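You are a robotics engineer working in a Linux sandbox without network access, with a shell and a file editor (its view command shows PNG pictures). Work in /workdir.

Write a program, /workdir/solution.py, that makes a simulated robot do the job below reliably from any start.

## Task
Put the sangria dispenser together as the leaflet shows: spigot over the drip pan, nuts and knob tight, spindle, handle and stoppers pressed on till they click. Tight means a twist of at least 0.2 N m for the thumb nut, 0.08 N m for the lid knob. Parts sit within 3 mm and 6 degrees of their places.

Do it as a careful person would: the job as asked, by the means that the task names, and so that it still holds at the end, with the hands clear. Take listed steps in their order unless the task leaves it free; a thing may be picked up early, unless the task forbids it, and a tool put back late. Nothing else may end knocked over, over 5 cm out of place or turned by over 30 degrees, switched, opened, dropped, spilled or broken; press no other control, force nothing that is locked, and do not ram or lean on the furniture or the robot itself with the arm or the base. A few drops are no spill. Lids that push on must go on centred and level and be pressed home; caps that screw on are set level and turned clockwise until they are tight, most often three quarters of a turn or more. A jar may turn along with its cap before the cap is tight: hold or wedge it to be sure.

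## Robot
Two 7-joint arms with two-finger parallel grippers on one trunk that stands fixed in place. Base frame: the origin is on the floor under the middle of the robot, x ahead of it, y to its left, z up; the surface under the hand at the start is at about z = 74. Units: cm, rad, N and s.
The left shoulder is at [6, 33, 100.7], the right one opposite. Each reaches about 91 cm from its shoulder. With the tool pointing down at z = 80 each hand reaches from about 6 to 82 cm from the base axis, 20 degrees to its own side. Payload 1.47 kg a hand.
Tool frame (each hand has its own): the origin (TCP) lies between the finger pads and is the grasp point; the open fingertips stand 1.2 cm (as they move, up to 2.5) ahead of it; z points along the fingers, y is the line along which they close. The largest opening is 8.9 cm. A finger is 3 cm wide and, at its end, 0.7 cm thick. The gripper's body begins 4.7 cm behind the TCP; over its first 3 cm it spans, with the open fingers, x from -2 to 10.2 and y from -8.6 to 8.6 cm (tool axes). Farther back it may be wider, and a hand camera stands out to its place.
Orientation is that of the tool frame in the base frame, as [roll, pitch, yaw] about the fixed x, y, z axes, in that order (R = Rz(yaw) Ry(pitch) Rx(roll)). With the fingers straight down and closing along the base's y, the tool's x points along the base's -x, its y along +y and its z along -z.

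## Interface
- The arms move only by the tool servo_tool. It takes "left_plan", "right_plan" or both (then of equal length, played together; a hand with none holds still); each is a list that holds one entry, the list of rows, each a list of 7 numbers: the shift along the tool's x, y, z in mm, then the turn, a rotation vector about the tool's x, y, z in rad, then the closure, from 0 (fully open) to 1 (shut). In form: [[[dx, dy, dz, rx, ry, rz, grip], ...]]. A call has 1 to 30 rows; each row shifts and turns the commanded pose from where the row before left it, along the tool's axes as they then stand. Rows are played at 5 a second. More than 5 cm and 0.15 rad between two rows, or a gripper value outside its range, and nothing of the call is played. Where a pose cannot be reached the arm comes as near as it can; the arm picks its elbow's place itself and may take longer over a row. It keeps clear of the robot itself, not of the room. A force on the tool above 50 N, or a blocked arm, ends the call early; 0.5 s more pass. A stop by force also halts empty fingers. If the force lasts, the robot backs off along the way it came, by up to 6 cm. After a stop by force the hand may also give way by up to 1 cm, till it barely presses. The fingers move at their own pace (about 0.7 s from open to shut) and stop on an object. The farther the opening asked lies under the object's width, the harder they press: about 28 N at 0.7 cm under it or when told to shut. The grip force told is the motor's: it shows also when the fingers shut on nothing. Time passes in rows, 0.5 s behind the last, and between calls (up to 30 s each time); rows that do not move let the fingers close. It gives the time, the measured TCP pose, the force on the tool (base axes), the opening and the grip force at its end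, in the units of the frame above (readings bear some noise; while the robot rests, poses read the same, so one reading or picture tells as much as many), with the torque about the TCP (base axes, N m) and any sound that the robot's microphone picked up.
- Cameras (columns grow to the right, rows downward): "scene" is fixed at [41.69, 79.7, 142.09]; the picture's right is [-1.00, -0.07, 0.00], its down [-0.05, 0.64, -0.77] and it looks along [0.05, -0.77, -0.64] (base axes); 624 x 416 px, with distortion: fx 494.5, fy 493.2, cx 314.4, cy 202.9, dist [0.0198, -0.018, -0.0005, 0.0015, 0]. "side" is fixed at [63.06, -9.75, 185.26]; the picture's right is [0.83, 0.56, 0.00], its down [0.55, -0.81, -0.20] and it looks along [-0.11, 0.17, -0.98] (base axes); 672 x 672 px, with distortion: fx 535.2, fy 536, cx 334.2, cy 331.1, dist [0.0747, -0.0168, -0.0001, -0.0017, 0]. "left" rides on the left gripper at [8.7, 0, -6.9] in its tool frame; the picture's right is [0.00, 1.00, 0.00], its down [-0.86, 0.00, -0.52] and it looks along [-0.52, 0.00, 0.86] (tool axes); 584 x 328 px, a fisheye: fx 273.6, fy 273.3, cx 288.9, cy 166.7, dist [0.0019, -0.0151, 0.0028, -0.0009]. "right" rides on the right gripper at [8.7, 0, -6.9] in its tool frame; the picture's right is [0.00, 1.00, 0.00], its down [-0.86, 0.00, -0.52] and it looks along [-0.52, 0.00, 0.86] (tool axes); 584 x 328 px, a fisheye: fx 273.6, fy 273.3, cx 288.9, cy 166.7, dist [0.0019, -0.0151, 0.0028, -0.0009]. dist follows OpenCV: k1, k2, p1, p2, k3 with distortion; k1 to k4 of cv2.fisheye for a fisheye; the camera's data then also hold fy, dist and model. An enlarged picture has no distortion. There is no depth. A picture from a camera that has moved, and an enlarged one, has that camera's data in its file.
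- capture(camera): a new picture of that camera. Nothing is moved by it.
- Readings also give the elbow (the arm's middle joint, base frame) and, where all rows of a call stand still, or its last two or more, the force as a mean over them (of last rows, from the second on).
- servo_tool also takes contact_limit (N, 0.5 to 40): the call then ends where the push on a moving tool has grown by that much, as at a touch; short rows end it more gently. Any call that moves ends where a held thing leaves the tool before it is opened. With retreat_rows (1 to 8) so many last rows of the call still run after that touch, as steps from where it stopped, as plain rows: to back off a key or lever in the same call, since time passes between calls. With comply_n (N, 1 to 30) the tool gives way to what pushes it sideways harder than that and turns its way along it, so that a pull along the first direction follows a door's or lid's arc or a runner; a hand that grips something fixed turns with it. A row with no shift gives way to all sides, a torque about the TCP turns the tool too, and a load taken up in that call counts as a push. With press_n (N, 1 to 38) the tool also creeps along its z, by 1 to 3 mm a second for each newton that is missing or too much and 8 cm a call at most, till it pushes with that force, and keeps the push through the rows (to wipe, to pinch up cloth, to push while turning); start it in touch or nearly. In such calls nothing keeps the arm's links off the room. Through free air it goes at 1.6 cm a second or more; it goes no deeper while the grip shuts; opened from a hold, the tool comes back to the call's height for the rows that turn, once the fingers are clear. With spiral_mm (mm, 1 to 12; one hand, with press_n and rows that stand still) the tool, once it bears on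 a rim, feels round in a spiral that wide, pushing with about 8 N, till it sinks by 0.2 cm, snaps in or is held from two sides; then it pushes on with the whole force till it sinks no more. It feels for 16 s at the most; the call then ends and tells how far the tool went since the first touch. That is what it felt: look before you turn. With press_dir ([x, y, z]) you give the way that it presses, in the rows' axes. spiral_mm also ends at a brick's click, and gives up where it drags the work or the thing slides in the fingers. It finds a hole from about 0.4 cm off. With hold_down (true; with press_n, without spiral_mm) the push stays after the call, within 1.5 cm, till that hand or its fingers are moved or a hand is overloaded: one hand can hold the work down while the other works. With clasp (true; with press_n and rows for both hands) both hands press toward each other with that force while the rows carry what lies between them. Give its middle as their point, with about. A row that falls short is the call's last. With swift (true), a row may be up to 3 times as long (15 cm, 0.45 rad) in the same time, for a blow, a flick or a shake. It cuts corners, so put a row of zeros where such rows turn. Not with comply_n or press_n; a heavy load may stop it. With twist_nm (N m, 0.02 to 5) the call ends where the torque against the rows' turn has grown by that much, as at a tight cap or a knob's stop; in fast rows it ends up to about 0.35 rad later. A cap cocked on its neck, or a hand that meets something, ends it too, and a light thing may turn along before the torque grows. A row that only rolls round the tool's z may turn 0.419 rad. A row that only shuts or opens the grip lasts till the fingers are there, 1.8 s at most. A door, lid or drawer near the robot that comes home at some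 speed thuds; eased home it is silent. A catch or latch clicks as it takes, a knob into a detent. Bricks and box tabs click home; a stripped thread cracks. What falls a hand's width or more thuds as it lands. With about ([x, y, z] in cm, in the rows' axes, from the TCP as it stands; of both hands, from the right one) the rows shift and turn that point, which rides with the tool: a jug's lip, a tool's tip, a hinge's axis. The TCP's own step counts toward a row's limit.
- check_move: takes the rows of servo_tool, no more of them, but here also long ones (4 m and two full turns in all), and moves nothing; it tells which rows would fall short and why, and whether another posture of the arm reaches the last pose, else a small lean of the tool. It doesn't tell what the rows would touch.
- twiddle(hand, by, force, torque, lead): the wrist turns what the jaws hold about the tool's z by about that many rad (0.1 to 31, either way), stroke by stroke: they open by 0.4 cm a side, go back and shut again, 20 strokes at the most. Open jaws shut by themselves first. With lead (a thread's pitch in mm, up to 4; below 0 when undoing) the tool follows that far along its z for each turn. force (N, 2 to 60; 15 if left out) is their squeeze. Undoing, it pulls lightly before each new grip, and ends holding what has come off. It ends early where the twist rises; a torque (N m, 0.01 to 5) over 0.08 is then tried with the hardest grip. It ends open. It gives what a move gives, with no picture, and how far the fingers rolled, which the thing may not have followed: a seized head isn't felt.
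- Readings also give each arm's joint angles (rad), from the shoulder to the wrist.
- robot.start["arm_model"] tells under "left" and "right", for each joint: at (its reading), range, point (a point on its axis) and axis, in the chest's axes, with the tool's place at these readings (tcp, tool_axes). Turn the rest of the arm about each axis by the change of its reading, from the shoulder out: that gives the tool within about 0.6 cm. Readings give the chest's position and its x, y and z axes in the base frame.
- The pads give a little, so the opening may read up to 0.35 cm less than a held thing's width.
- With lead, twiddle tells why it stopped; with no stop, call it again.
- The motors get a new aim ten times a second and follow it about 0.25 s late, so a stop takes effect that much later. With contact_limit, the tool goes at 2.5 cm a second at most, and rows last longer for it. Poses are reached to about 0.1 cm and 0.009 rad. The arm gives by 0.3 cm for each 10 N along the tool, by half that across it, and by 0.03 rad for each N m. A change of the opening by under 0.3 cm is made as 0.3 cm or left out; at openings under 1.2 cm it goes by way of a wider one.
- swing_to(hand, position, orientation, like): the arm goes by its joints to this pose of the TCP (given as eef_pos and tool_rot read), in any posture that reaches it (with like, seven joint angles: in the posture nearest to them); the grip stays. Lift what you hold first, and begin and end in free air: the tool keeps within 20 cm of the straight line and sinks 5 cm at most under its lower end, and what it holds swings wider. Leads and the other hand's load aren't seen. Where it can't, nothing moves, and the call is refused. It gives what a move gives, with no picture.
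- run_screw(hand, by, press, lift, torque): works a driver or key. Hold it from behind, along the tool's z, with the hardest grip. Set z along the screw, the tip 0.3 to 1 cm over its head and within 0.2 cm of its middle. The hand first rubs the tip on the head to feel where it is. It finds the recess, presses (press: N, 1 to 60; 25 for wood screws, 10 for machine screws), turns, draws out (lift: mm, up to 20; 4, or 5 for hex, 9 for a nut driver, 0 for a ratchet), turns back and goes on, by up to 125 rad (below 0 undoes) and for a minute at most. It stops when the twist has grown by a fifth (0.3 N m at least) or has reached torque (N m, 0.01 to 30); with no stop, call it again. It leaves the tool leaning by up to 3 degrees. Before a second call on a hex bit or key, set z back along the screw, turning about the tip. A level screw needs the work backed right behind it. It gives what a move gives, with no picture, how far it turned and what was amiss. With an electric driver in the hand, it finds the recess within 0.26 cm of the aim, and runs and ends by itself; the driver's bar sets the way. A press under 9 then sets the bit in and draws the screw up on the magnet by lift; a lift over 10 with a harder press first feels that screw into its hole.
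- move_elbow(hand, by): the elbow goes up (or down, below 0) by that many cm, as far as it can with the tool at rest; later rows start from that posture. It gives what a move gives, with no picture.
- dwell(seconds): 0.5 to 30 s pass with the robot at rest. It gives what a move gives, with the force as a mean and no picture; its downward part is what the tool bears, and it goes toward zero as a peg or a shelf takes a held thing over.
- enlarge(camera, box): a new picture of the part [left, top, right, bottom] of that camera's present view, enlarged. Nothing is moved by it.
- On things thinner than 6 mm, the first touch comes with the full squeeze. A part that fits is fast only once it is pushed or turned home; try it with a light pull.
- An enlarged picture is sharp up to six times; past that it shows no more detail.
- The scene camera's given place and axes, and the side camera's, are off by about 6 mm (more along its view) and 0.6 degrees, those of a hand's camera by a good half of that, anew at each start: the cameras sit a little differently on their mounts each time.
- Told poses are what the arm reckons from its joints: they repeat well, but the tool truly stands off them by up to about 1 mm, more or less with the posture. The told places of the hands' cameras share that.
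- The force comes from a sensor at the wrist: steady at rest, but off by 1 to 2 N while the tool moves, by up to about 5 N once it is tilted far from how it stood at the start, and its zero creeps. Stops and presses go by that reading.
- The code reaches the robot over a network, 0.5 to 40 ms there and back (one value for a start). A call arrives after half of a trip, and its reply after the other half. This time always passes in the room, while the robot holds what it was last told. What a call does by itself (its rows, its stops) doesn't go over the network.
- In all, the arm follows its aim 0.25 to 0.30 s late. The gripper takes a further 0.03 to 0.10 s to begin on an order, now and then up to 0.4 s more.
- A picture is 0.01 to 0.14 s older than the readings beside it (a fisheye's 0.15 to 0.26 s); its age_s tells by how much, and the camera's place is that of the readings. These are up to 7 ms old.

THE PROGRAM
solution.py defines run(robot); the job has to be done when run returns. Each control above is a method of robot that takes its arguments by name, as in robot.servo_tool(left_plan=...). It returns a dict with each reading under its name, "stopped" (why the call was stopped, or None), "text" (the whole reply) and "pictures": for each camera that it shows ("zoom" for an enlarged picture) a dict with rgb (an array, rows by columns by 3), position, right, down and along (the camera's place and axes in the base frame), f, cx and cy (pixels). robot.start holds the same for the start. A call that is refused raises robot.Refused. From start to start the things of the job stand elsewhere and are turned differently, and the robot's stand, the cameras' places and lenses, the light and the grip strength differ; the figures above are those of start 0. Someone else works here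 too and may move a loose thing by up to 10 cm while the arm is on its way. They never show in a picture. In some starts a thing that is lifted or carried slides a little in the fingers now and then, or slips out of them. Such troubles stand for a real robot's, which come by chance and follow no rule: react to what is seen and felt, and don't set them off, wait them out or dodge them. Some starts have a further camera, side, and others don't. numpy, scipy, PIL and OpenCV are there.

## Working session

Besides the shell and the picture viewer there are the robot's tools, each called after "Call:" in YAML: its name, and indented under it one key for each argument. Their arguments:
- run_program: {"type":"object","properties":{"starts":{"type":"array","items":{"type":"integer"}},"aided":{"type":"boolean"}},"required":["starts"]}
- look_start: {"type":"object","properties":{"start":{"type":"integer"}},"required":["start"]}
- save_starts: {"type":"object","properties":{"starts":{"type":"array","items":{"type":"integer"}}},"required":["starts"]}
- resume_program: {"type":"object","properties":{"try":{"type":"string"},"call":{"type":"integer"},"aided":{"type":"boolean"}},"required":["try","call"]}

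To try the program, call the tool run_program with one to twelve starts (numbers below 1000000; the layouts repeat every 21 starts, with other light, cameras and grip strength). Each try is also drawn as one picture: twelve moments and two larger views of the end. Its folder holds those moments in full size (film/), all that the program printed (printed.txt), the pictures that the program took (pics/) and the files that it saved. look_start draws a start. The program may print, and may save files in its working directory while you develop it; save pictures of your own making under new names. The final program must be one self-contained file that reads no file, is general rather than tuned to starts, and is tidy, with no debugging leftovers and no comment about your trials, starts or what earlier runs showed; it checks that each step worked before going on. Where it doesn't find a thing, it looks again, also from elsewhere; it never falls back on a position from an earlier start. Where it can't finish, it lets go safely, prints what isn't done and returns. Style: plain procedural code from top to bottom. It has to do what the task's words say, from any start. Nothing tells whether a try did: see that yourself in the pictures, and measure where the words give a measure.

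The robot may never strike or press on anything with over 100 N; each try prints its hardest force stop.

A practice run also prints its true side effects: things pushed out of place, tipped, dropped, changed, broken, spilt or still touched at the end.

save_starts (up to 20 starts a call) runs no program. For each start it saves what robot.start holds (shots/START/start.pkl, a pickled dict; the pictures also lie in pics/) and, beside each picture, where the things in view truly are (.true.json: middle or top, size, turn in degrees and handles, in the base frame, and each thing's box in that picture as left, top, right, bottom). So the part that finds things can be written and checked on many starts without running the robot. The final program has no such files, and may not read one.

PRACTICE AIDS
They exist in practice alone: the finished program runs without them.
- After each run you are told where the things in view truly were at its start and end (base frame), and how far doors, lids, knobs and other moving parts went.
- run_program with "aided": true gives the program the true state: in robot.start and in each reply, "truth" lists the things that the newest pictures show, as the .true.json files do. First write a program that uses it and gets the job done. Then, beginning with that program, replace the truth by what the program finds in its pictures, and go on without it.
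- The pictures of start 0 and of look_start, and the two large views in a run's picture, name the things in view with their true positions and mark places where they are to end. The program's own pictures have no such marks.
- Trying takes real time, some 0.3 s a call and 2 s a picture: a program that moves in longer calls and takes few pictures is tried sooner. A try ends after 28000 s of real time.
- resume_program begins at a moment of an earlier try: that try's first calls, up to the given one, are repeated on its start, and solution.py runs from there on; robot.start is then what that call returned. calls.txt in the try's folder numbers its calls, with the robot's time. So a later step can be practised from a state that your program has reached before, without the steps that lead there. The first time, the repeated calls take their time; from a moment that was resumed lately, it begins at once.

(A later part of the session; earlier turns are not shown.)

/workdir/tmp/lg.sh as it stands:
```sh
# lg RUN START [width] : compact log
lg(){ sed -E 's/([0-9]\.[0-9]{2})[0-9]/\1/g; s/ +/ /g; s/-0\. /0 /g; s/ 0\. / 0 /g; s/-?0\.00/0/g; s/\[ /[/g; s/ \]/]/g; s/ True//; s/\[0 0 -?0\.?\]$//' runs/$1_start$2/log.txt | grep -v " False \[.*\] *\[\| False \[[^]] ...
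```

```bash
cd /workdir && . tmp/lg.sh; lg 023 33 260 | awk -F'[/ ]' '$1>=270' | cut -c1-260; grep -n "" runs/023_start33/trace.txt | sed -n 143,156p | cut -c1-260; echo; lg 023 40 260 | awk -F'[/ ]' '$1>=1390' | cut -c1-230 | head -30; sed -n 905,925p runs/023_start40/trace.txt | cut -c1-250
```

```text
[-0.02 0.01 12.02][0.05 0.15 -0.17]
[-0.02 0.02 0.10]
[0.01 0.03 -0.13]
274/142 refit base 0.79 [0 -0.04 0] 
274/142 refit leg 0.67 [0 0 -0.11] 
274/142 check leg 0.67 -0.11 0
274/142 STEP 4 leg cpu 96 13:35:17
274/142 JOB leg -> base left cost 0.78 tilt 0 lean 0 [38.11 39.41 74.] [49.40 -0.19 75.8]
281/147 refit leg 0.70 [-0.08 0 0] 
287/150 take leg left False 2.56 2.60 [-0.01 0 0.02]
292/153 TROUBLE the leg slipped out of the fingers
330/183 confirm leg [64.17 48.36] 2 []
356/205 TROUBLE the leg is not to be found
398/234 confirm leg [64.80 48.60] 2 []
424/256 TROUBLE the leg is not to be found
467/285 confirm leg [64.06 48.86] 2 []
494/307 TROUBLE the leg is not to be found
534/336 confirm leg [64.68 48.60] 2 []
563/358 TROUBLE the leg is not to be found
605/387 confirm leg [64.25 48.72] 2 []
631/409 TROUBLE the leg is not to be found
671/438 confirm leg [64.27 48.4] 2 []
699/460 TROUBLE the leg is not to be found
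741/489 confirm leg [65.05 48.62] 2 []
768/511 TROUBLE the leg is not to be found
807/540 confirm leg [64.65 48.76] 2 []
834/562 TROUBLE the leg is not to be found
834/562 Traceback (most recent call last):
<run_path>.Trouble: the leg is not to be found
143:143 277.7 servo l 1  e[49.55, 13.03, 92.51] t[3.14, 0.002, -0.531] w[-0.3, 0.3, 0.0] t[-0.04, -0.05, 0.0] w4.63 | 
144:144 278.8 swing l 0  e[43.85, 40.66, 93.64] t[3.136, 0.004, 0.262] w[-0.5, 0.1, 0.0] t[-0.01, -0.06, 0.01] w4.63 | 
145:145 280.0 swing l 0  e[37.99, 39.41, 90.72] t[3.14, -0.003, 0.261] w[-0.3, 0.3, 0.2] t[-0.04, -0.04, 0.0] w4.63 | 
146:146 281.0 dwell 
147:147 281.0 enlar l 0 {'box': [202, 49, 376, 223]} e[38.04, 39.41, 90.73] t[3.14, -0.002, 0.261] w[-0.2, 0.3, 0.2] t[-0.03, -0.02, 0.0] w4.63 | 
148:148 284.3 servo l 8 {'contact_limit': 4} e[38.05, 39.44, 84.06] t[3.14, -0.002, 0.261] w[-0.2, 0.2, 0.3] t[-0.02, -0.03, 0.01] w4.63 | 
149:149 285.9 servo l 5 {'contact_limit': 4} e[38.04, 39.42, 82.67] t[3.14, -0.002, 0.261] w[-0.2, 0.1, 0.3] t[-0.01, -0.03, 0.01] w4.63 | 
150:150 287.0 servo l 1  e[38.01, 39.41, 82.66] t[-3.141, 0.0, 0.262] w[-0.6, 0.0, 0.3] t[0.01, -0.08, 0.01] w2.56 | 
151:151 289.2 servo l 4 {'contact_limit': 12} e[38.03, 39.4, 86.67] t[-3.141, 0.0, 0.262] w[-0.5, 0.1, -0.3] t[0.0, -0.07, 0.0] w2.56 | 
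152:152 290.4 swing l 0  e[38.05, 39.42, 94.61] t[-3.141, 0.001, 0.262] w[-0.4, 0.2, -0.2] t[-0.03, -0.06, 0.0] w2.56 | 
153:153 291.8 swing l 0  e[47.9, 23.96, 98.5] t[-3.131, 0.007, -0.122] w[-1.3, -5.9, -0.3] t[0.58, -0.09, 0.0] w0.0 | heard: thud stopped (left hand): the held thing left the tool; the commanded pose is now the measured one
154:154 293.3 dwell 
155:155 294.6 swing l 0  e[47.31, 25.36, 112.1] t[3.138, -0.201, 0.003] w[0.1, -0.4, 0.0] t[0.07, 0.03, 0.03] w0.0 | 
156:156 295.6 dwell 

[0 -0.10 2.20][0 -0.11 -0.19]
[-0.03 0.02 0.09]
[-0.06 0.04 -0.10]
[-0.01 -0.04 7.38][-0.14 0.05 -0.03]
[-0.03 0.03 0.03]
[0.01 0.02 1.49][-0.03 -0.25 0.61]
[-0.02 0 1.43][-0.06 0.06 0.75]
[0.01 0 1.42][-0.10 0.02 0.67]
[0.02 -0.03 1.59][-0.02 0 0.84]
[-0.01 0.02 0.03]
[0.05 -0.10 1.36][-0.12 -0.10 1.39][0.20 0.04 1.37][0.04 -0.15 1.38][-0.06 0.11 1.37][-0.07 -0.27 1.38][-0.22 -0.07 1.37][0.21 -0.14 1.36][0.08 0.20 1.39][-0.27 -0.14 1.37][0.26 0.10 1.35]
[0.02 -0.05 0.43]
[0.09 -0.10 0.66]
[-0.02 -0.09 0.22]
[0.06 0.08 0.06]
[0.04 -0.02 0.03]
[-0.05 -0.01 0.33]
[0 -0.03 0]
[0.02 0 1.09][-0.03 -0.14 1.24][0.04 0.05 1.05][-0.27 -0.24 1.22][0.25 0.23 1.22][0.09 -0.13 1.25][-0.09 0.03 0.48]
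1392/901 press handle [0.07 0.06 0.43] [-0.1 -0.9 -0.3] 2 1
1397/904 STEP 15 ice tube cpu 154 14:16:32
1397/904 JOB ice tube -> jar left cost 1.66 tilt 0.20 lean 0 [39.07 17.24 74.] [59.18 3.35 87.2]
1407/910 refit ice tube 0.67 [-0.01 -0.05 0] 
1413/913 take ice tube left False 4.29 4.40 [-0.02 0 0.03]
1415/914 TROUBLE the ice tube slipped out of the fingers
1432/927 confirm ice tube [38.54 7.36] 2 [([30.8, 3.1], [1.0, -0.0], 0.26, 0.33), ([30.8, 5.6], [1.0, 0.0], 0.27, 0.29)]
1467/950 confirm ice tube [65.44 -28.01] 2 [([66.6, -29.0], [0.0, 0.0], 0.25, 0.21), ([64.1, -23.3], [0.9, -0.4], 0.14, 0.17)]
1475/956 confirm ice tube [53.75 -30.80] 2 [([53.2, -32.6], [-0.0, -0.0], 0.26, 0.33), ([50.2, -29.2], [-0.0, -0.0], 0.19, 0.14)]
1483/962 confirm ice tube [65.34 -35.24] 2 [([63.4, -28.2], [-0.0, -1.0], 0.19, 0.3), ([62.1, -28.1], [0.0, -1.0], 0.19, 0.29)]
1523/987 confirm ice tube [54.72 33.38] 2 [([57.8, 31.3], [-0.0, 1.0], 0.18, 0.17), ([57.3, 43.3], [0.1, -1.0], 0.15, 0.18)]
905 1400.3 servo l 1  e[61.24, 6.46, 108.11] t[-3.124, 0.101, 1.187] w[0.4, -0.1, 0.1] t[0.03, 0.03, 0.0] w6.4 | 
906 1402.4 swing r 0  e[30.03, -48.04, 113.98] t[-3.138, -0.103, -0.002] w[-0.2, -0.3, -0.1] t[0.04, 0.0, 0.0] w0.0 | 
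907 1404.9 swing l 0  e[36.47, 11.85, 98.3] t[3.138, -0.002, -0.529] w[0.6, 0.0, 0.4] t[0.0, 0.06, 0.0] w6.4 | 
908 1405.8 swing l 0  e[39.08, 17.25, 95.31] t[3.136, 0.0, -0.527] w[0.6, -0.3, 0.1] t[0.05, 0.06, 0.01] w6.4 | 
909 1406.8 dwell 
910 1406.8 enlar l 0 {'box': [195, 28, 381, 214]} e[39.08, 17.23, 95.33] t[3.138, -0.001, -0.527] w[0.5, -0.2, 0.0] t[0.03, 0.05, 0.02] w6.4 | 
911 1410.1 servo l 8 {'contact_limit': 4} e[39.09, 17.22, 88.66] t[-3.138, 0.005, -0.518] w[0.3, 0.0, 0.2] t[0.0, 0.03, 0.01] w6.4 | 
912 1411.6 servo l 5 {'contact_limit': 4} e[39.09, 17.22, 87.27] t[-3.138, 0.005, -0.518] w[0.5, -0.2, 0.2] t[0.03, 0.06, 0.01] w6.4 | 
913 1413.1 servo l 1  e[39.04, 17.21, 87.26] t[-3.136, 0.003, -0.518] w[0.6, 0.0, -0.1] t[0.02, 0.02, 0.0] w4.29 | 
914 1415.4 servo l 4 {'contact_limit': 12} e[39.07, 17.28, 91.33] t[-3.136, 0.002, -0.518] w[0.5, 0.0, 0.0] t[-0.01, 0.05, 0.0] w0.56 | stopped in row 4 (left hand): the held thing left the tool; the commanded pose is now the measured one
915 1417.0 dwell 
916 1418.6 swing l 0  e[32.29, 24.11, 110.79] t[-3.138, -0.45, -0.787] w[0.5, -0.1, -0.2] t[0.0, 0.03, -0.01] w0.0 | 
917 1419.6 dwell 
918 1419.6 enlar l 0 {'box': [196, 18, 382, 204]} e[32.32, 24.09, 110.77] t[-3.14, -0.446, -0.787] w[0.5, -0.2, 0.0] t[0.05, 0.04, -0.01] w0.0 | 
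919 1421.7 swing l 0  e[46.1, 10.22, 110.66] t[3.14, 0.101, -0.789] w[0.4, -0.2, -0.1] t[0.03, 0.04, 0.01] w0.0 | 
920 1422.7 dwell 
921 1422.7 enlar l 0 {'box': [196, 19, 382, 205]} e[46.09, 10.23, 110.67] t[3.14, 0.101, -0.789] w[0.4, -0.2, 0.2] t[0.03, 0.04, 0.01] w0.0 | 
922 1427.3 swing l 0  e[33.17, 15.54, 102.92] t[3.137, -0.452, -1.176] w[0.2, -0.1, -0.1] t[0.01, 0.0, 0.0] w0.0 | 
923 1428.3 dwell 
924 1428.3 enlar l 0 {'box': [220, 44, 356, 180]} e[33.2, 15.51, 102.96] t[3.137, -0.45, -1.176] w[0.3, -0.2, 0.2] t[0.04, 0.01, 0.0] w0.0 | 
925 1430.8 swing l 0  e[39.08, 1.47, 103.63] t[3.14, 0.098, -1.175] w[0.5, -0.1, 0.1] t[0.02, 0.05, 0.01] w0.0 | 
```

```bash
cd /workdir && cat tmp/v2.py && python tmp/v2.py 390 023:40:918- 023:40:921- 023:40:924- 023:40:927- 023:33:157- 023:33:160- && grep -h "left the tool\|thud" runs/02[013]_start*/trace.txt | cut -c1-200
```

```text
exec(open('dev/mock.py').read())
# v2.py size run:call ...
S=int(sys.argv[1]);ims=[]
for a in sys.argv[2:]:
    r,n,c=a.split(':');sh=shots(f'runs/{r}_start{n}');ks=sorted(k for k in sh if k<=int(c.rstrip('-')));k=ks[-1-c.count('-')]
    im=cv2.imread(sh[k][0]);im=(255*(im/255.)**0.7).astype(np.uint8);im=cv2.resize(im,(S,S),interpolation=cv2.INTER_AREA)
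    cv2.putText(im,f'{n}:{k}',(5,20),0,0.6,(0,255,255),2);ims.append(im)
sheet(ims,min(len(ims),1200//S))
92 188.6 swing l 0  e[40.94, -11.08, 105.25] t[-3.137, -0.04, -0.787] w[-0.4, 0.0, 8.2] t[-0.06, -0.14, 0.04] w0.0 | stopped (left hand): the held thing left the tool; the commanded pose is now the me
195 336.8 servo l 5  e[56.39, -1.88, 91.37] t[3.135, 0.0, -0.529] w[0.3, -0.4, 0.1] t[0.06, 0.05, 0.0] w0.0 | stopped in row 5 (left hand): the held thing left the tool; the commanded pose is now the 
134 248.5 servo l 15 {'contact_limit': 30} e[43.08, -3.16, 77.84] t[3.142, 0.005, -1.629] w[0.0, -0.5, 0.2] t[0.08, 0.0, 0.0] w0.0 | stopped in row 11 (left hand): the held thing left the tool; the co
161 289.9 servo l 4 {'contact_limit': 12} e[72.54, 42.7, 86.72] t[-3.141, 0.002, 0.787] w[0.6, 0.5, 0.1] t[-0.08, 0.09, 0.01] w0.0 | stopped in row 4 (left hand): the held thing left the tool; the com
663 1112.0 servo r 4 {'contact_limit': 12} e[47.46, -30.58, 79.42] t[-3.131, 0.351, -1.531] w[-0.5, -0.5, -0.4] t[0.11, -0.07, -0.03] w0.68 | stopped in row 3 (right hand): the held thing left the too
684 1144.7 swing r 0  e[41.75, -25.41, 98.72] t[-3.03, 0.464, -1.314] w[-0.1, -0.9, -0.3] t[0.15, -0.02, 0.0] w0.0 | heard: thud stopped (right hand): the held thing left the tool; the commanded pose 
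914 1489.8 servo r 5 {'contact_limit': 12} e[77.84, -13.61, 81.0] t[-3.14, -0.157, 0.26] w[0.3, -0.7, 0.6] t[0.11, 0.04, 0.0] w0.0 | stopped in row 4 (right hand): the held thing left the tool; the co
178 311.8 servo r 5 {'contact_limit': 12} e[39.55, 16.58, 79.75] t[-3.135, -0.003, 1.564] w[-0.1, -0.2, -0.2] t[0.03, -0.02, -0.02] w0.0 | stopped in row 4 (right hand): the held thing left the tool; 
618 1021.0 servo r 5 {'contact_limit': 3} e[37.02, 17.81, 79.44] t[3.138, -0.008, 0.791] w[0.3, -0.6, 0.2] t[0.1, 0.03, 0.0] w0.44 | stopped in row 5 (right hand): the held thing left the tool; the co
307 538.4 servo r 5 {'contact_limit': 12} e[47.8, -40.62, 80.57] t[3.14, 0.002, -0.26] w[0.1, -0.2, -0.4] t[0.04, 0.03, 0.01] w0.0 | stopped in row 5 (right hand): the held thing left the tool; the co
539 992.9 servo r 13 {'twist_nm': 0.3, 'press_n': 5.0, 'press_dir': [0.11673324714446541, -0.053200781418899966, 0.9917373774682123]} e[61.36, -5.86, 90.58] t[-3.011, 0.054, -1.552] w[-0.9, -1.0, 1.9]
627 1157.8 servo r 1  e[61.6, -5.71, 89.85] t[-3.089, 0.095, -2.161] w[0.4, -0.3, -0.7] t[0.05, 0.07, 0.02] w3.63 | heard: thud
633 1167.6 servo r 13 {'twist_nm': 0.3, 'press_n': 5.0, 'press_dir': [0.0918702735790601, -0.045384114468920565, 0.9947362137704551]} e[61.58, -5.86, 90.6] t[-3.039, -0.018, -0.929] w[-0.1, -0.1, 0.5]
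153 291.8 swing l 0  e[47.9, 23.96, 98.5] t[-3.131, 0.007, -0.122] w[-1.3, -5.9, -0.3] t[0.58, -0.09, 0.0] w0.0 | heard: thud stopped (left hand): the held thing left the tool; the commanded pose is n
418 699.0 servo r 4 {'contact_limit': 12} e[68.1, -21.75, 80.92] t[3.138, -0.007, -0.262] w[-0.5, 0.3, 0.2] t[-0.04, -0.06, -0.01] w0.0 | stopped in row 4 (right hand): the held thing left the tool; t
270 482.6 servo r 1  e[56.71, -21.58, 90.8] t[-3.135, 0.023, -2.562] w[0.9, 0.2, 0.1] t[-0.04, 0.14, 0.0] w3.67 | heard: thud
319 555.5 servo r 1  e[57.11, -21.55, 91.09] t[-3.135, 0.022, -2.562] w[0.6, 0.1, -0.2] t[-0.04, 0.08, 0.0] w3.63 | heard: thud
366 629.8 servo r 1  e[57.52, -21.13, 91.15] t[-3.126, 0.028, -2.536] w[0.5, 0.5, -0.3] t[-0.09, 0.07, -0.01] w3.67 | heard: thud
442 739.2 servo r 1  e[57.87, -20.96, 91.09] t[-3.135, 0.03, -2.608] w[0.4, 0.3, -0.7] t[-0.06, 0.06, -0.01] w3.67 | heard: thud
492 811.6 servo r 1  e[58.32, -20.7, 91.18] t[-3.133, 0.033, -2.585] w[0.7, 0.2, -0.5] t[-0.06, 0.11, -0.02] w3.63 | heard: thud
914 1415.4 servo l 4 {'contact_limit': 12} e[39.07, 17.28, 91.33] t[-3.136, 0.002, -0.518] w[0.5, 0.0, 0.0] t[-0.01, 0.05, 0.0] w0.56 | stopped in row 4 (left hand): the held thing left the tool; the 
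```

View /workdir/tmp/a.png

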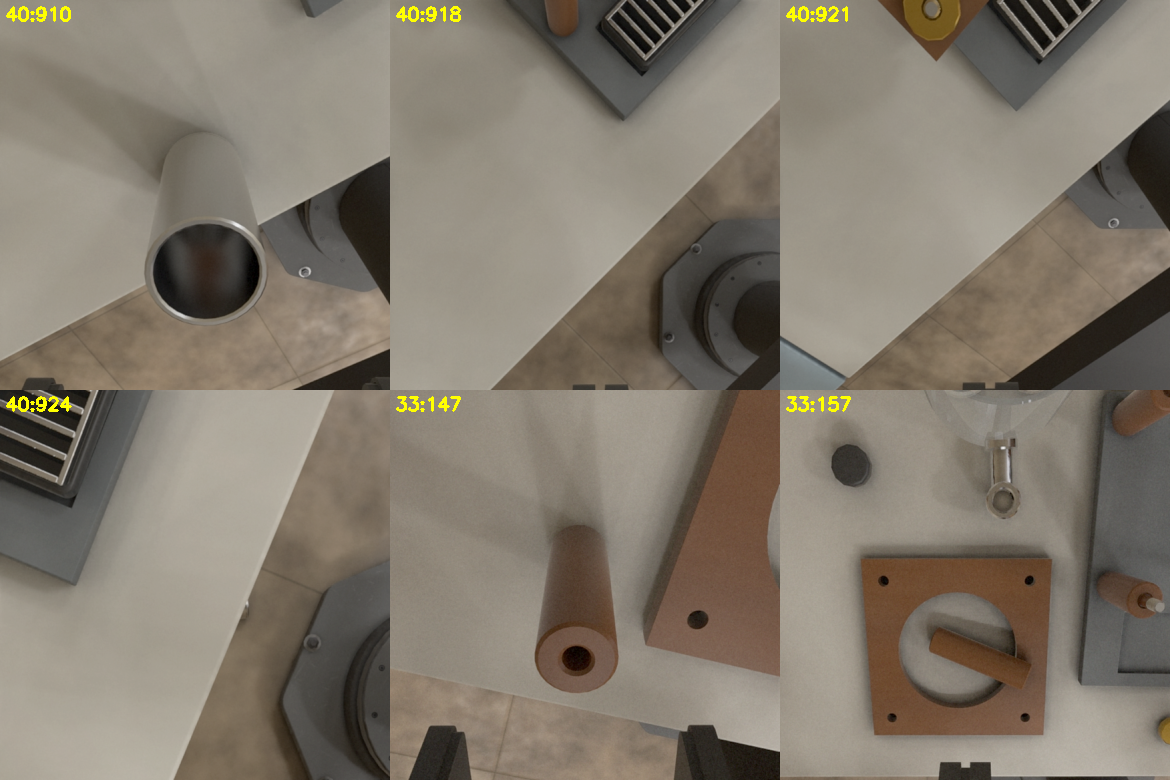

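```bash
cd /workdir && . tmp/lg.sh; for a in "37 994 1110" "39 1002 1045" "40 1019 1053" "31 1033 1135"; do set -- $a; echo "== $1"; grep -v " False " runs/023_start$1/log.txt | sed -E 's/([0-9]\.[0-9]{2})[0-9]/\1/g; s/ +/ /g' | awk -F'[/ ]' -v a=$2 -v b=$3 '$1>=a && $1<=b' | cut -c1-150; done
```

```text
== 37
994/617 refit pan 0.72 True [ 0.12 -0.01 -0. ] [-0. -0. 0.00]
994/617 refit grate 0.59 True [-0. -0. -0.07] [-0. 0. -0.00]
994/617 check grate 0.59 -0.07 0.00
994/617 STEP 11 pan cpu 130 14:02:29
994/617 JOB pan -> base left cost 2.15 tilt 0.00 lean 0.16 [ 44.73 -24.64 74. ] [47.44 -5.36 75.2 ]
1005/624 refit pan 0.62 True [-0.34 -0.24 0. ] [ 0. -0. -0.00]
1005/624 refit grate 0.69 True [-0.00 -0.00 0. ] [ 0. -0. -0.00]
1012/628 caught [ 0.03 -0.02 -0.80]
1031/637 refit pan 0.66 True [ 0.09 -0.17 0.14] [-0. 0. 0.]
1031/637 slid [ 0.08 -0.17 0.16] sight [ 0.71 0.34 -0.60]
1031/638 refit base 0.70 True [ 0.09 -0.13 0. ] [-0. -0. -0.00]
1039/644 sink pan [-0.00 0.03 0.77] [ 0. -0.6 0.3]
1042/649 refit base 0.64 True [ 0.08 0.04 -0. ] [-0. 0. 0.00]
1042/649 refit pan 0.55 True [0. 0. 0.28] [ 0. -0. 0.04]
1042/649 check pan 0.55 0.28 0.04
1049/656 refit base 0.63 True [ 0.02 0.02 -0. ] [ 0. 0. -0.00]
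1049/656 refit pan 0.66 True [0. 0. 0.52] [-0. -0. -0.00]
1049/656 check pan 0.66 0.52 0.00
1049/656 TROUBLE the pan is not seen in its place
1058/662 rub [-0.26 -0.06 0.19] [1.9 0.1 3.9]
1060/663 rub [ 0.36 0.02 -0.01] [ 0.1 -0.2 0. ]
1062/664 rub [ 0.20 -0.12 -0.01] [1.6 0.9 4.2]
1063/665 rub [ 0.17 -0.51 -0.02] [0.1 2.9 4.7]
1066/666 rub [-0.14 0.36 -0.27] [-0.2 0.6 1.9]
1067/667 rub [ 0.11 -0.16 -0.29] [-0.7 2.5 4.5]
1069/668 rub [-0.21 -0.2 -0.27] [2.3 0.7 4.4]
1072/669 rub [ 0.21 -0.23 -0.27] [-2.8 0.2 4.8]
1072/670 rub [ 0.22 -0.07 -0.30] [ 0. -1.5 3.4]
1074/671 rub [ 0.26 -0.39 -0.29] [0.1 2.5 4.5]
1077/672 rub [-0.09 0.08 -0.29] [ 0.2 -2.3 3.5]
1078/673 rub [-0.05 0.06 -0.29] [-1.7 -0.1 4.8]
1085/681 refit base 0.61 True [-0.00 -0.01 0. ] [-0. -0. 0.00]
1085/681 refit pan 0.59 True [ 0. -0. 0.76] [-0. -0. -0.00]
1085/681 check pan 0.59 0.76 0.00
1085/681 JOB pan -> base left cost 2.34 tilt 0.00 lean 0.16 [47.63 -5.40 75.96] [47.63 -5.40 75.2 ]
1091/685 refit pan 0.52 True [-0.48 -0.18 0. ] [-0. -0. -0.]
1091/685 refit grate 0.63 True [-0.11 0.00 0. ] [ 0. 0. -0.]
1096/687 caught [-0.07 -0.10 -0.35]
1105/695 refit pan 0.48 True [ 0.22 0.07 -0.21] [ 0. -0. -0.]
1105/695 slid [ 0.02 -0.01 -0.03] sight [ 0.71 0.35 -0.60]
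1105/696 refit base 0.73 True [-0.02 -0.07 0. ] [ 0. -0. -0.00]
1110/701 refit pan 0.45 True [ 0.19 0.06 -0.19] [ 0. -0. -0.]
1110/701 slid [ 0.03 -0.03 -0.05] sight [ 0.71 0.34 -0.61 ]
1110/702 refit base 0.74 True [ 0.01 0.00 -0. ] [-0. 0. 0.00]
== 39
1002/628 refit pan 0.61 True [ 0.00 0.02 -0. ] [ 0. -0. 0.]
1002/628 refit grate 0.76 True [ 0. -0. -0.03] [-0. -0. -0.00]
1002/628 check grate 0.76 -0.03 0.00
1002/628 STEP 11 pan cpu 119 14:03:12
1002/628 JOB pan -> base right cost 2.06 tilt 0.00 lean 0.16 [ 41.53 -22.33 74. ] [45.26 -3.11 75.2 ]
1007/632 refit pan 0.55 True [-0.19 -0.10 -0. ] [ 0. -0. 0.]
1007/632 refit grate 0.57 True [-0.02 0.07 -0. ] [ 0. -0. 0.00]
1029/643 refit pan 0.63 True [ 0.23 0.12 -0.32] [ 0. 0. -0.]
1029/643 slid [ 0.09 0.22 -0.16] sight [ 0.72 -0.25 -0.63]
1029/644 refit base 0.64 True [-0.07 0.14 -0. ] [0. 0. 0.00]
1036/648 sink pan [0.04 0.07 0.44] [-0.1 0.4 0.1]
1039/653 refit base 0.62 True [ 0.00 -0.03 0. ] [ 0. -0. 0.00]
1039/653 refit pan 0.60 True [-0. -0. 0.11] [-0. 0. 0.00]
1039/653 check pan 0.60 0.11 0.00
1039/655 refit pan 0.72 True [0.20 0.17 0. ] [ 0. 0. -0.00]
1039/655 refit grate 0.52 True [ 0. -0. 0.11] [-0. -0. 0.00]
1039/655 check grate 0.52 0.11 0.00
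1039/655 STEP 12 jar cpu 124 14:04:25
1039/655 JOB jar -> base left cost 0.56 tilt 0.00 lean 0.00 [72.95 18.23 74. ] [56.98 -3.50 85.9 ]
== 40
1019/642 refit pan 0.62 True [-0.04 -0.10 -0. ] [-0. -0. -0.00]
1019/642 refit grate 0.67 True [0. 0. 0.25] [ 0. -0. 0.01]
1019/642 check grate 0.67 0.25 0.01
1019/642 STEP 11 pan cpu 123 14:03:51
1019/642 JOB pan -> base left cost 2.05 tilt 0.00 lean 0.16 [ 40.89 -15.62 74. ] [47.32 0.64 75.2 ]
1024/646 refit pan 0.73 True [-0.00 -0.05 -0. ] [-0. 0. 0.00]
1024/646 refit grate 0.79 True [ 0.00 -0.00 0. ] [ 0. -0. 0.00]
1044/656 refit pan 0.63 True [ 0.14 -0.08 -0.04] [-0. -0. -0.]
1044/656 slid [ 0.05 -0.12 0.05] sight [ 0.76 0.26 -0.59 ]
1044/657 refit base 0.66 True [-0.10 -0.04 -0. ] [-0. 0. -0.00]
1050/660 sink pan [ 0.09 -0.10 0.66] [0.3 0.4 0.1]
1053/665 refit base 0.62 True [ 0.06 0.07 -0. ] [-0. 0. 0.00]
1053/665 refit pan 0.61 True [-0. -0. 0.10] [-0. 0. 0.00]
1053/665 check pan 0.61 0.10 0.00
1053/667 refit pan 0.69 True [ 0.16 -0.09 0. ] [0. 0. 0.02]
1053/667 refit grate 0.59 True [-0. 0. 0.21] [ 0. 0. -0.00]
1053/667 check grate 0.59 0.21 0.00
1053/667 STEP 12 jar cpu 126 14:05:08
1053/667 JOB jar -> base left cost 0.55 tilt 0.00 lean 0.00 [73.90 25.23 74. ] [59.08 0.7 85.9 ]
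== 31
1033/628 refit pan 0.70 True [ 0.05 0.04 -0. ] [-0. -0. 0.00]
1033/628 refit grate 0.56 True [-0. 0. -0.22] [ 0. 0. -0.05]
1033/628 check grate 0.56 -0.22 0.05
1033/628 STEP 11 pan cpu 133 14:01:21
1033/628 JOB pan -> base left cost 2.03 tilt 0.00 lean 0.16 [37.14 17.79 74. ] [27.34 -7.84 75.2 ]
1037/632 refit pan 0.73 True [-0.09 0.15 0. ] [-0. 0. 0.00]
1037/632 refit grate 0.80 True [ 0.00 -0.00 0. ] [-0. 0. -0.]
1062/645 refit pan 0.63 True [ 0.13 -0.10 -0.08] [-0. -0. 0.]
1062/645 slid [ 0.07 -0.13 -0.02 ] sight [ 0.71 0.35 -0.60]
1062/646 refit base 0.76 True [ 0.10 0.04 -0. ] [-0. 0. -0.00]
1070/652 sink pan [-0.01 -0.04 0.58] [ 0.4 -1.5 -0.8]
1073/657 refit base 0.66 True [0.04 0.09 0. ] [-0. -0. 0.00]
1073/657 refit pan 0.59 True [ 0. 0. -0.04] [ 0. -0. -0.01]
1073/657 check pan 0.59 -0.04 0.01
1073/659 refit pan 0.67 True [-0.06 0.04 0. ] [ 0. -0. -0.01]
1073/659 refit grate 0.63 True [ 0. -0. 0.45] [-0. -0. -0.03]
1073/659 check grate 0.63 0.45 0.03
1081/666 refit pan 0.75 True [-0.07 -0.00 -0. ] [-0. 0. 0.00]
1081/666 refit grate 0.61 True [ 0. -0. 0.42] [-0. -0. -0.06]
1081/666 check grate 0.61 0.42 0.06
1092/672 rub [-0.32 -0.15 -0.66] [2. 0.5 5. ]
1094/673 rub [ 0.17 -0.09 -0.70] [-2.3 -0.9 4.4]
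1096/674 rub [ 0.14 -0.07 -0.70] [ 0.9 -1.9 3.9]
1099/675 rub [ 0.21 -1.07 -0.70] [-0.4 2.1 4.7]
1104/676 rub [-0.27 0.99 -0.68] [ 0.2 -3.6 3.4]
1107/677 rub [-0.17 0.24 -0.66] [-0.2 0.6 2.4]
1109/678 rub [-0.40 -0.17 -0.68] [0.5 1.4 4.1]
1111/679 rub [ 0.40 -0.08 -1.04] [-0.4 -1.4 -0.6]
1113/680 rub [ 0.17 -0.18 -1.15] [ 1. -0.2 4.9]
1116/681 rub [ 0.11 -1.20 -1.13] [-0.3 0.3 1.8]
1121/682 rub [-0.24 0.71 -1.13] [-0.8 -4. 3.9]
1124/683 rub [-0.08 0.29 -1.12] [-0.8 0.7 2.8]
1131/691 refit pan 0.83 True [ 0.13 -0.14 -0. ] [ 0. 0. -0.00]
1131/691 refit grate 0.56 True [ 0. -0. 0.08] [-0. -0. 0.03]
1131/691 check grate 0.56 0.08 0.03
1131/691 STEP 12 jar cpu 140 14:05:41
1131/691 JOB jar -> base left cost 0.44 tilt 0.00 lean 0.00 [59.37 13.79 74. ] [39.06 -5.37 85.9 ]
```

```bash
cd /workdir && python tmp/v2.py 400 023:37:624 023:37:637 023:37:649 023:37:681 023:39:643 023:39:655 023:40:656 023:40:667 023:31:666 && sed -n 626,648p runs/023_start37/trace.txt | cut -c1-200
```

```text
626 1009.5 servo l 1  e[41.11, -24.4, 78.82] t[3.14, 0.161, 1.595] w[-0.1, 0.0, -0.2] t[-0.01, -0.01, -0.01] w4.76 | 
627 1010.2 servo l 1  e[41.08, -24.33, 78.93] t[3.14, 0.161, 1.595] w[-0.1, 0.0, -0.4] t[-0.01, 0.0, 0.0] w4.76 | 
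628 1011.6 servo l 5 {'contact_limit': 4} e[41.07, -24.42, 78.28] t[3.14, 0.161, 1.595] w[0.4, -0.2, -0.3] t[0.02, 0.03, -0.01] w4.76 | stopped in row 4 (left hand): the force on the tool changed by a
629 1012.4 servo l 1  e[41.26, -24.3, 78.86] t[3.14, 0.161, 1.595] w[-0.2, -0.2, -0.6] t[0.02, -0.01, -0.01] w4.76 | 
630 1013.1 servo l 1  e[41.26, -24.32, 78.9] t[3.14, 0.161, 1.595] w[-0.1, -0.2, -0.4] t[0.0, -0.01, 0.0] w4.76 | 
631 1014.7 servo l 5 {'contact_limit': 4} e[41.28, -24.65, 77.58] t[3.14, 0.162, 1.595] w[-0.2, -0.4, -0.1] t[0.04, -0.01, -0.01] w4.76 | 
632 1020.3 servo l 1  e[41.31, -24.66, 77.65] t[3.14, 0.161, 1.595] w[0.1, 0.2, 2.1] t[-0.08, -0.19, 0.01] w3.92 | 
633 1022.4 servo l 5 {'contact_limit': 12} e[41.3, -24.65, 81.56] t[-3.137, 0.159, 1.597] w[-0.3, 0.0, -1.5] t[-0.01, 0.0, -0.01] w3.92 | 
634 1028.3 swing l 0  e[43.29, -12.89, 84.54] t[3.14, 0.162, -2.997] w[-0.2, -0.4, -1.1] t[0.01, -0.02, 0.0] w3.92 | 
635 1030.0 swing l 0  e[47.44, -8.75, 81.63] t[3.14, 0.162, -2.997] w[-0.2, -0.4, -1.4] t[0.02, -0.04, -0.01] w3.92 | 
636 1031.0 dwell 
637 1031.0 enlar l 0 {'box': [217, 48, 497, 328]} e[47.46, -8.73, 81.63] t[3.14, 0.162, -2.997] w[-0.1, -0.4, -1.4] t[0.01, -0.02, -0.01] w3.92 | 
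638 1031.0 enlar l 0 {'box': [196, 18, 496, 318]} e[47.46, -8.73, 81.63] t[3.14, 0.162, -2.997] w[-0.1, -0.4, -1.4] t[0.01, -0.02, -0.01] w3.92 | 
639 1033.3 servo l 1  e[47.67, -8.47, 81.53] t[3.14, 0.162, -2.997] w[-0.2, -0.5, -1.2] t[0.03, -0.04, 0.0] w3.92 | 
640 1034.8 servo l 5 {'contact_limit': 4} e[47.63, -8.66, 79.93] t[3.14, 0.162, -2.997] w[0.0, -0.2, -1.1] t[-0.01, -0.01, -0.01] w3.92 | 
641 1035.6 servo l 1  e[47.59, -8.5, 79.85] t[3.14, 0.162, -2.997] w[-0.2, -0.5, -1.1] t[0.03, -0.03, 0.0] w3.92 | 
642 1036.4 servo l 1  e[47.65, -8.67, 79.83] t[3.14, 0.162, -2.997] w[0.0, -0.4, -1.1] t[0.01, 0.0, 0.0] w3.92 | 
643 1037.1 servo l 1  e[47.59, -8.51, 79.91] t[3.14, 0.162, -2.997] w[-0.3, -0.2, -1.1] t[-0.01, -0.03, 0.0] w3.92 | 
644 1039.0 servo l 10 {'contact_limit': 4} e[47.61, -8.54, 79.45] t[3.138, 0.162, -2.997] w[0.0, -0.6, 0.3] t[0.1, 0.02, 0.0] w3.92 | stopped in row 7 (left hand): the force on the tool changed by as 
645 1040.2 servo l 1  e[47.6, -8.5, 79.46] t[3.14, 0.159, -3.0] w[-0.1, -0.4, -0.1] t[0.05, -0.01, 0.0] w4.23 | 
646 1041.3 servo l 3  e[46.34, -8.63, 87.31] t[-3.141, 0.161, -3.0] w[-0.1, -0.3, -0.4] t[0.04, -0.01, 0.01] w4.23 | 
647 1042.4 dwell 
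648 1042.4 enlar l 0 {'box': [232, 44, 430, 242]} e[46.36, -8.65, 87.35] t[3.14, 0.159, -3.0] w[-0.2, -0.3, -0.3] t[0.04, -0.03, -0.01] w4.23 | 
```

View /workdir/tmp/a.png

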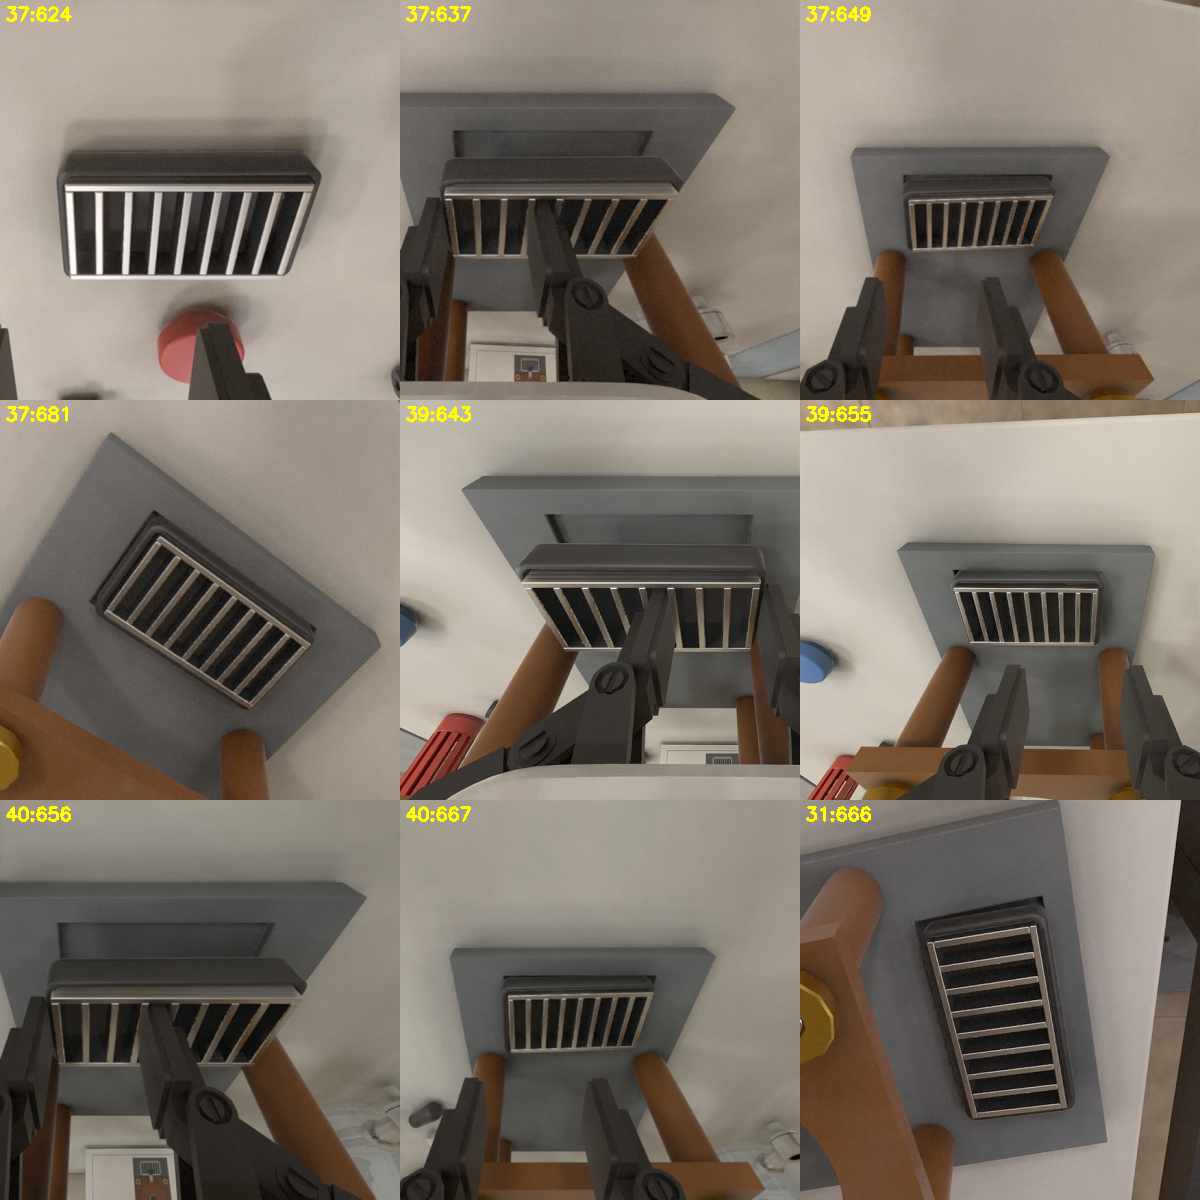

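```bash
cd /workdir && grep -v " False " runs/023_start36/log.txt | sed -E 's/([0-9]\.[0-9]{2})[0-9]/\1/g; s/ +/ /g' | awk -F'[/ ]' '$1>=160 && $1<=500' | cut -c1-150 | grep -v "refit leg\|slid\|take\|STEP" | head -70; sed -n 84,92p runs/023_start36/trace.txt | cut -c1-260
```

```text
162/76 sink nut [ 0.04 -0.02 -0.04] [ 0. 0.3 -0.2]
166/80 refit nut 0.51 True [ 0.16 -0.02 -0. ] [-0. -0. -0.]
166/80 JOB base -> None left cost 0.24 tilt None lean 0.00 [ 54.86 -16.76 74. ] [ 44.15 -16.76 74. ]
171/85 refit base 0.87 True [-0.02 -0.05 -0. ] [-0. 0. -0.]
185/91 TROUBLE the left arm fell short
185/91 JOB leg -> base right cost 0.74 tilt 0.00 lean 0.00 [41.61 21.96 74. ] [ 56.45 -21.71 76.42]
219/110 refit base 0.64 True [0.22 0.05 0. ] [0. 0. 0.00]
233/117 sink leg [ 0.02 0.01 -0.48] [ 2.9 -1.5 1.2]
236/122 refit base 0.61 True [ 0.01 -0.01 0. ] [0. 0. 0.00]
236/122 check leg 0.70 -0.97 0.00
242/128 refit base 0.71 True [ 0.08 -0.01 -0. ] [-0. -0. 0.00]
242/128 check leg 0.61 -0.82 0.00
242/128 TROUBLE the leg is not seen in its place
249/134 refit base 0.59 True [-0.03 0.01 -0. ] [ 0. -0. -0.00]
249/134 check leg 0.51 0.01 0.00
249/134 JOB leg -> base left cost 0.75 tilt 0.00 lean 0.00 [63.96 18.94 74. ] [55.23 -8.56 76.48 ]
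274/149 refit base 0.65 True [ 0.04 -0.07 -0. ] [ 0. 0. -0.00]
280/152 sink leg [ 0.05 -0.01 11.75] [0.1 0.2 0.1]
294/154 sink leg [-0.19 -0.00 -0.52] [ 0.7 0.4 -0.4]
297/159 refit base 0.59 True [-0.02 -0.07 -0. ] [ 0. 0. -0.00]
297/159 check leg 0.39 -0.08 0.00
297/159 JOB leg -> base left cost 0.84 tilt 0.00 lean 0.08 [57.29 21.14 74. ] [ 43.59 -23.33 76.09]
321/173 refit base 0.71 True [-0.19 0.11 -0. ] [-0. -0. 0.00]
334/178 sink leg [ 0.04 0.02 -0.34] [-0.5 -1.7 4. ]
338/183 refit base 0.67 True [-0.01 0.01 0. ] [ 0. -0. -0.]
338/183 check leg 0.37 0.02 0.00
338/183 JOB leg -> base left cost 0.74 tilt 0.00 lean 0.00 [48.54 24.90 74. ] [ 41.93 -10.10 76.14]
361/199 refit base 0.74 True [ 0.00 -0.10 -0. ] [ 0. -0. -0.00]
373/203 sink leg [ 0.09 0.08 -0.25] [0.5 0.7 0.6]
376/208 refit base 0.70 True [ 0.03 -0.12 -0. ] [ 0. -0. -0.00]
376/208 check leg 0.41 0.47 0.00
376/208 JOB shelf -> base right cost 0.48 tilt 0.00 lean 0.00 [46.07 4.45 74. ] [ 49.04 -16.23 85.78]
387/216 refit shelf 0.91 True [ 0.05 -0.02 -0. ] [ 0. -0. 0.00]
401/226 refit shelf 0.61 True [0.14 0.11 0.04] [0. 0. 0.]
401/226 refit shelf 0.81 True [ 0.03 -0.01 -0.00] [ 0.00 -0.00 0.01]
401/227 refit base 0.62 True [0.33 0.05 0. ] [ 0. 0. -0.02]
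411/233 sink shelf [0.02 0.01 2.47] [ 0.7 0.2 -1.7]
429/235 sink shelf [-0.43 -0.01 2.00] [ 2.3 1.4 -0.4]
443/237 sink shelf [-0.16 0.36 -0.46] [ 0.8 -0.2 -2. ]
446/243 refit base 0.46 True [-0.45 0.12 -0. ] [-0. -0. 0.05]
446/243 refit shelf 0.39 True [-0. 0. -0.69] [-0. 0. 0.00]
446/243 check shelf 0.39 -0.69 0.00
452/249 refit base 0.67 True [ 0.12 0.09 -0. ] [ 0. -0. -0.01]
452/249 refit shelf 0.45 True [ 0. -0. -0.54] [ 0. 0. -0.00]
452/249 check shelf 0.45 -0.54 0.00
452/249 JOB nut -> base right cost 0.50 tilt 0.00 lean 0.00 [34.92 18.34 74. ] [ 56.33 -21.73 87.32]
458/253 refit nut 0.53 True [ 0.05 0.01 -0. ] [ 0. -0. 0.]
473/264 refit nut 0.54 True [-0.21 0.03 -0.17] [-0. 0. 0.]
473/265 refit base 0.43 True [0.25 0.05 0. ] [-0. 0. 0.01]
480/268 sink nut [-0.02 -0.03 0.87] [ 0.1 -0.9 -0.3]
495/277 TROUBLE the nut does not get tight
495/277 JOB nut -> base right cost 0.54 tilt 0.00 lean 0.02 [ 56.65 -21.52 88.20] [ 56.68 -21.48 87.32]
84 171.4 enlar l 0 {'box': [0, 28, 300, 328]} e[43.35, -18.02, 85.87] t[3.141, 0.003, -1.464] w[0.1, 0.4, 0.0] t[-0.06, 0.01, 0.01] w3.36 | 
85 171.4 enlar l 0 {'box': [77, 28, 377, 328]} e[43.35, -18.02, 85.87] t[3.141, 0.003, -1.464] w[0.1, 0.4, 0.0] t[-0.06, 0.01, 0.01] w3.36 | 
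86 174.8 servo l 8 {'contact_limit': 4} e[43.27, -18.05, 79.18] t[3.141, 0.003, -1.464] w[0.0, 0.3, 0.0] t[-0.05, 0.0, 0.0] w3.36 | 
87 176.3 servo l 5 {'contact_limit': 4} e[43.31, -18.09, 77.82] t[3.141, 0.003, -1.464] w[0.0, -0.1, 0.0] t[0.01, 0.0, 0.01] w3.36 | 
88 177.5 servo l 1  e[43.26, -18.08, 77.85] t[3.138, -0.006, -1.463] w[-2.2, 0.7, 1.4] t[0.02, 0.12, 0.05] w1.32 | 
89 182.4 servo l 22 {'contact_limit': 30} e[33.85, -17.72, 77.95] t[-3.12, -0.002, -1.454] w[10.7, 3.3, 2.6] t[0.03, -0.39, -0.04] w1.32 | 
90 183.8 servo l 1  e[33.84, -17.71, 77.94] t[-3.122, -0.002, -1.454] w[-0.1, 0.2, 0.0] t[-0.01, -0.02, 0.01] w2.21 | 
91 185.0 servo l 3  e[32.7, -18.05, 85.84] t[3.141, -0.005, -1.463] w[0.2, 0.3, -0.2] t[-0.03, 0.02, 0.0] w2.21 | 
92 194.8 servo r 1  e[30.03, -48.0, 114.06] t[-3.138, -0.099, 0.003] w[-0.1, -0.1, 0.1] t[0.01, -0.03, 0.0] w4.64 | 
```

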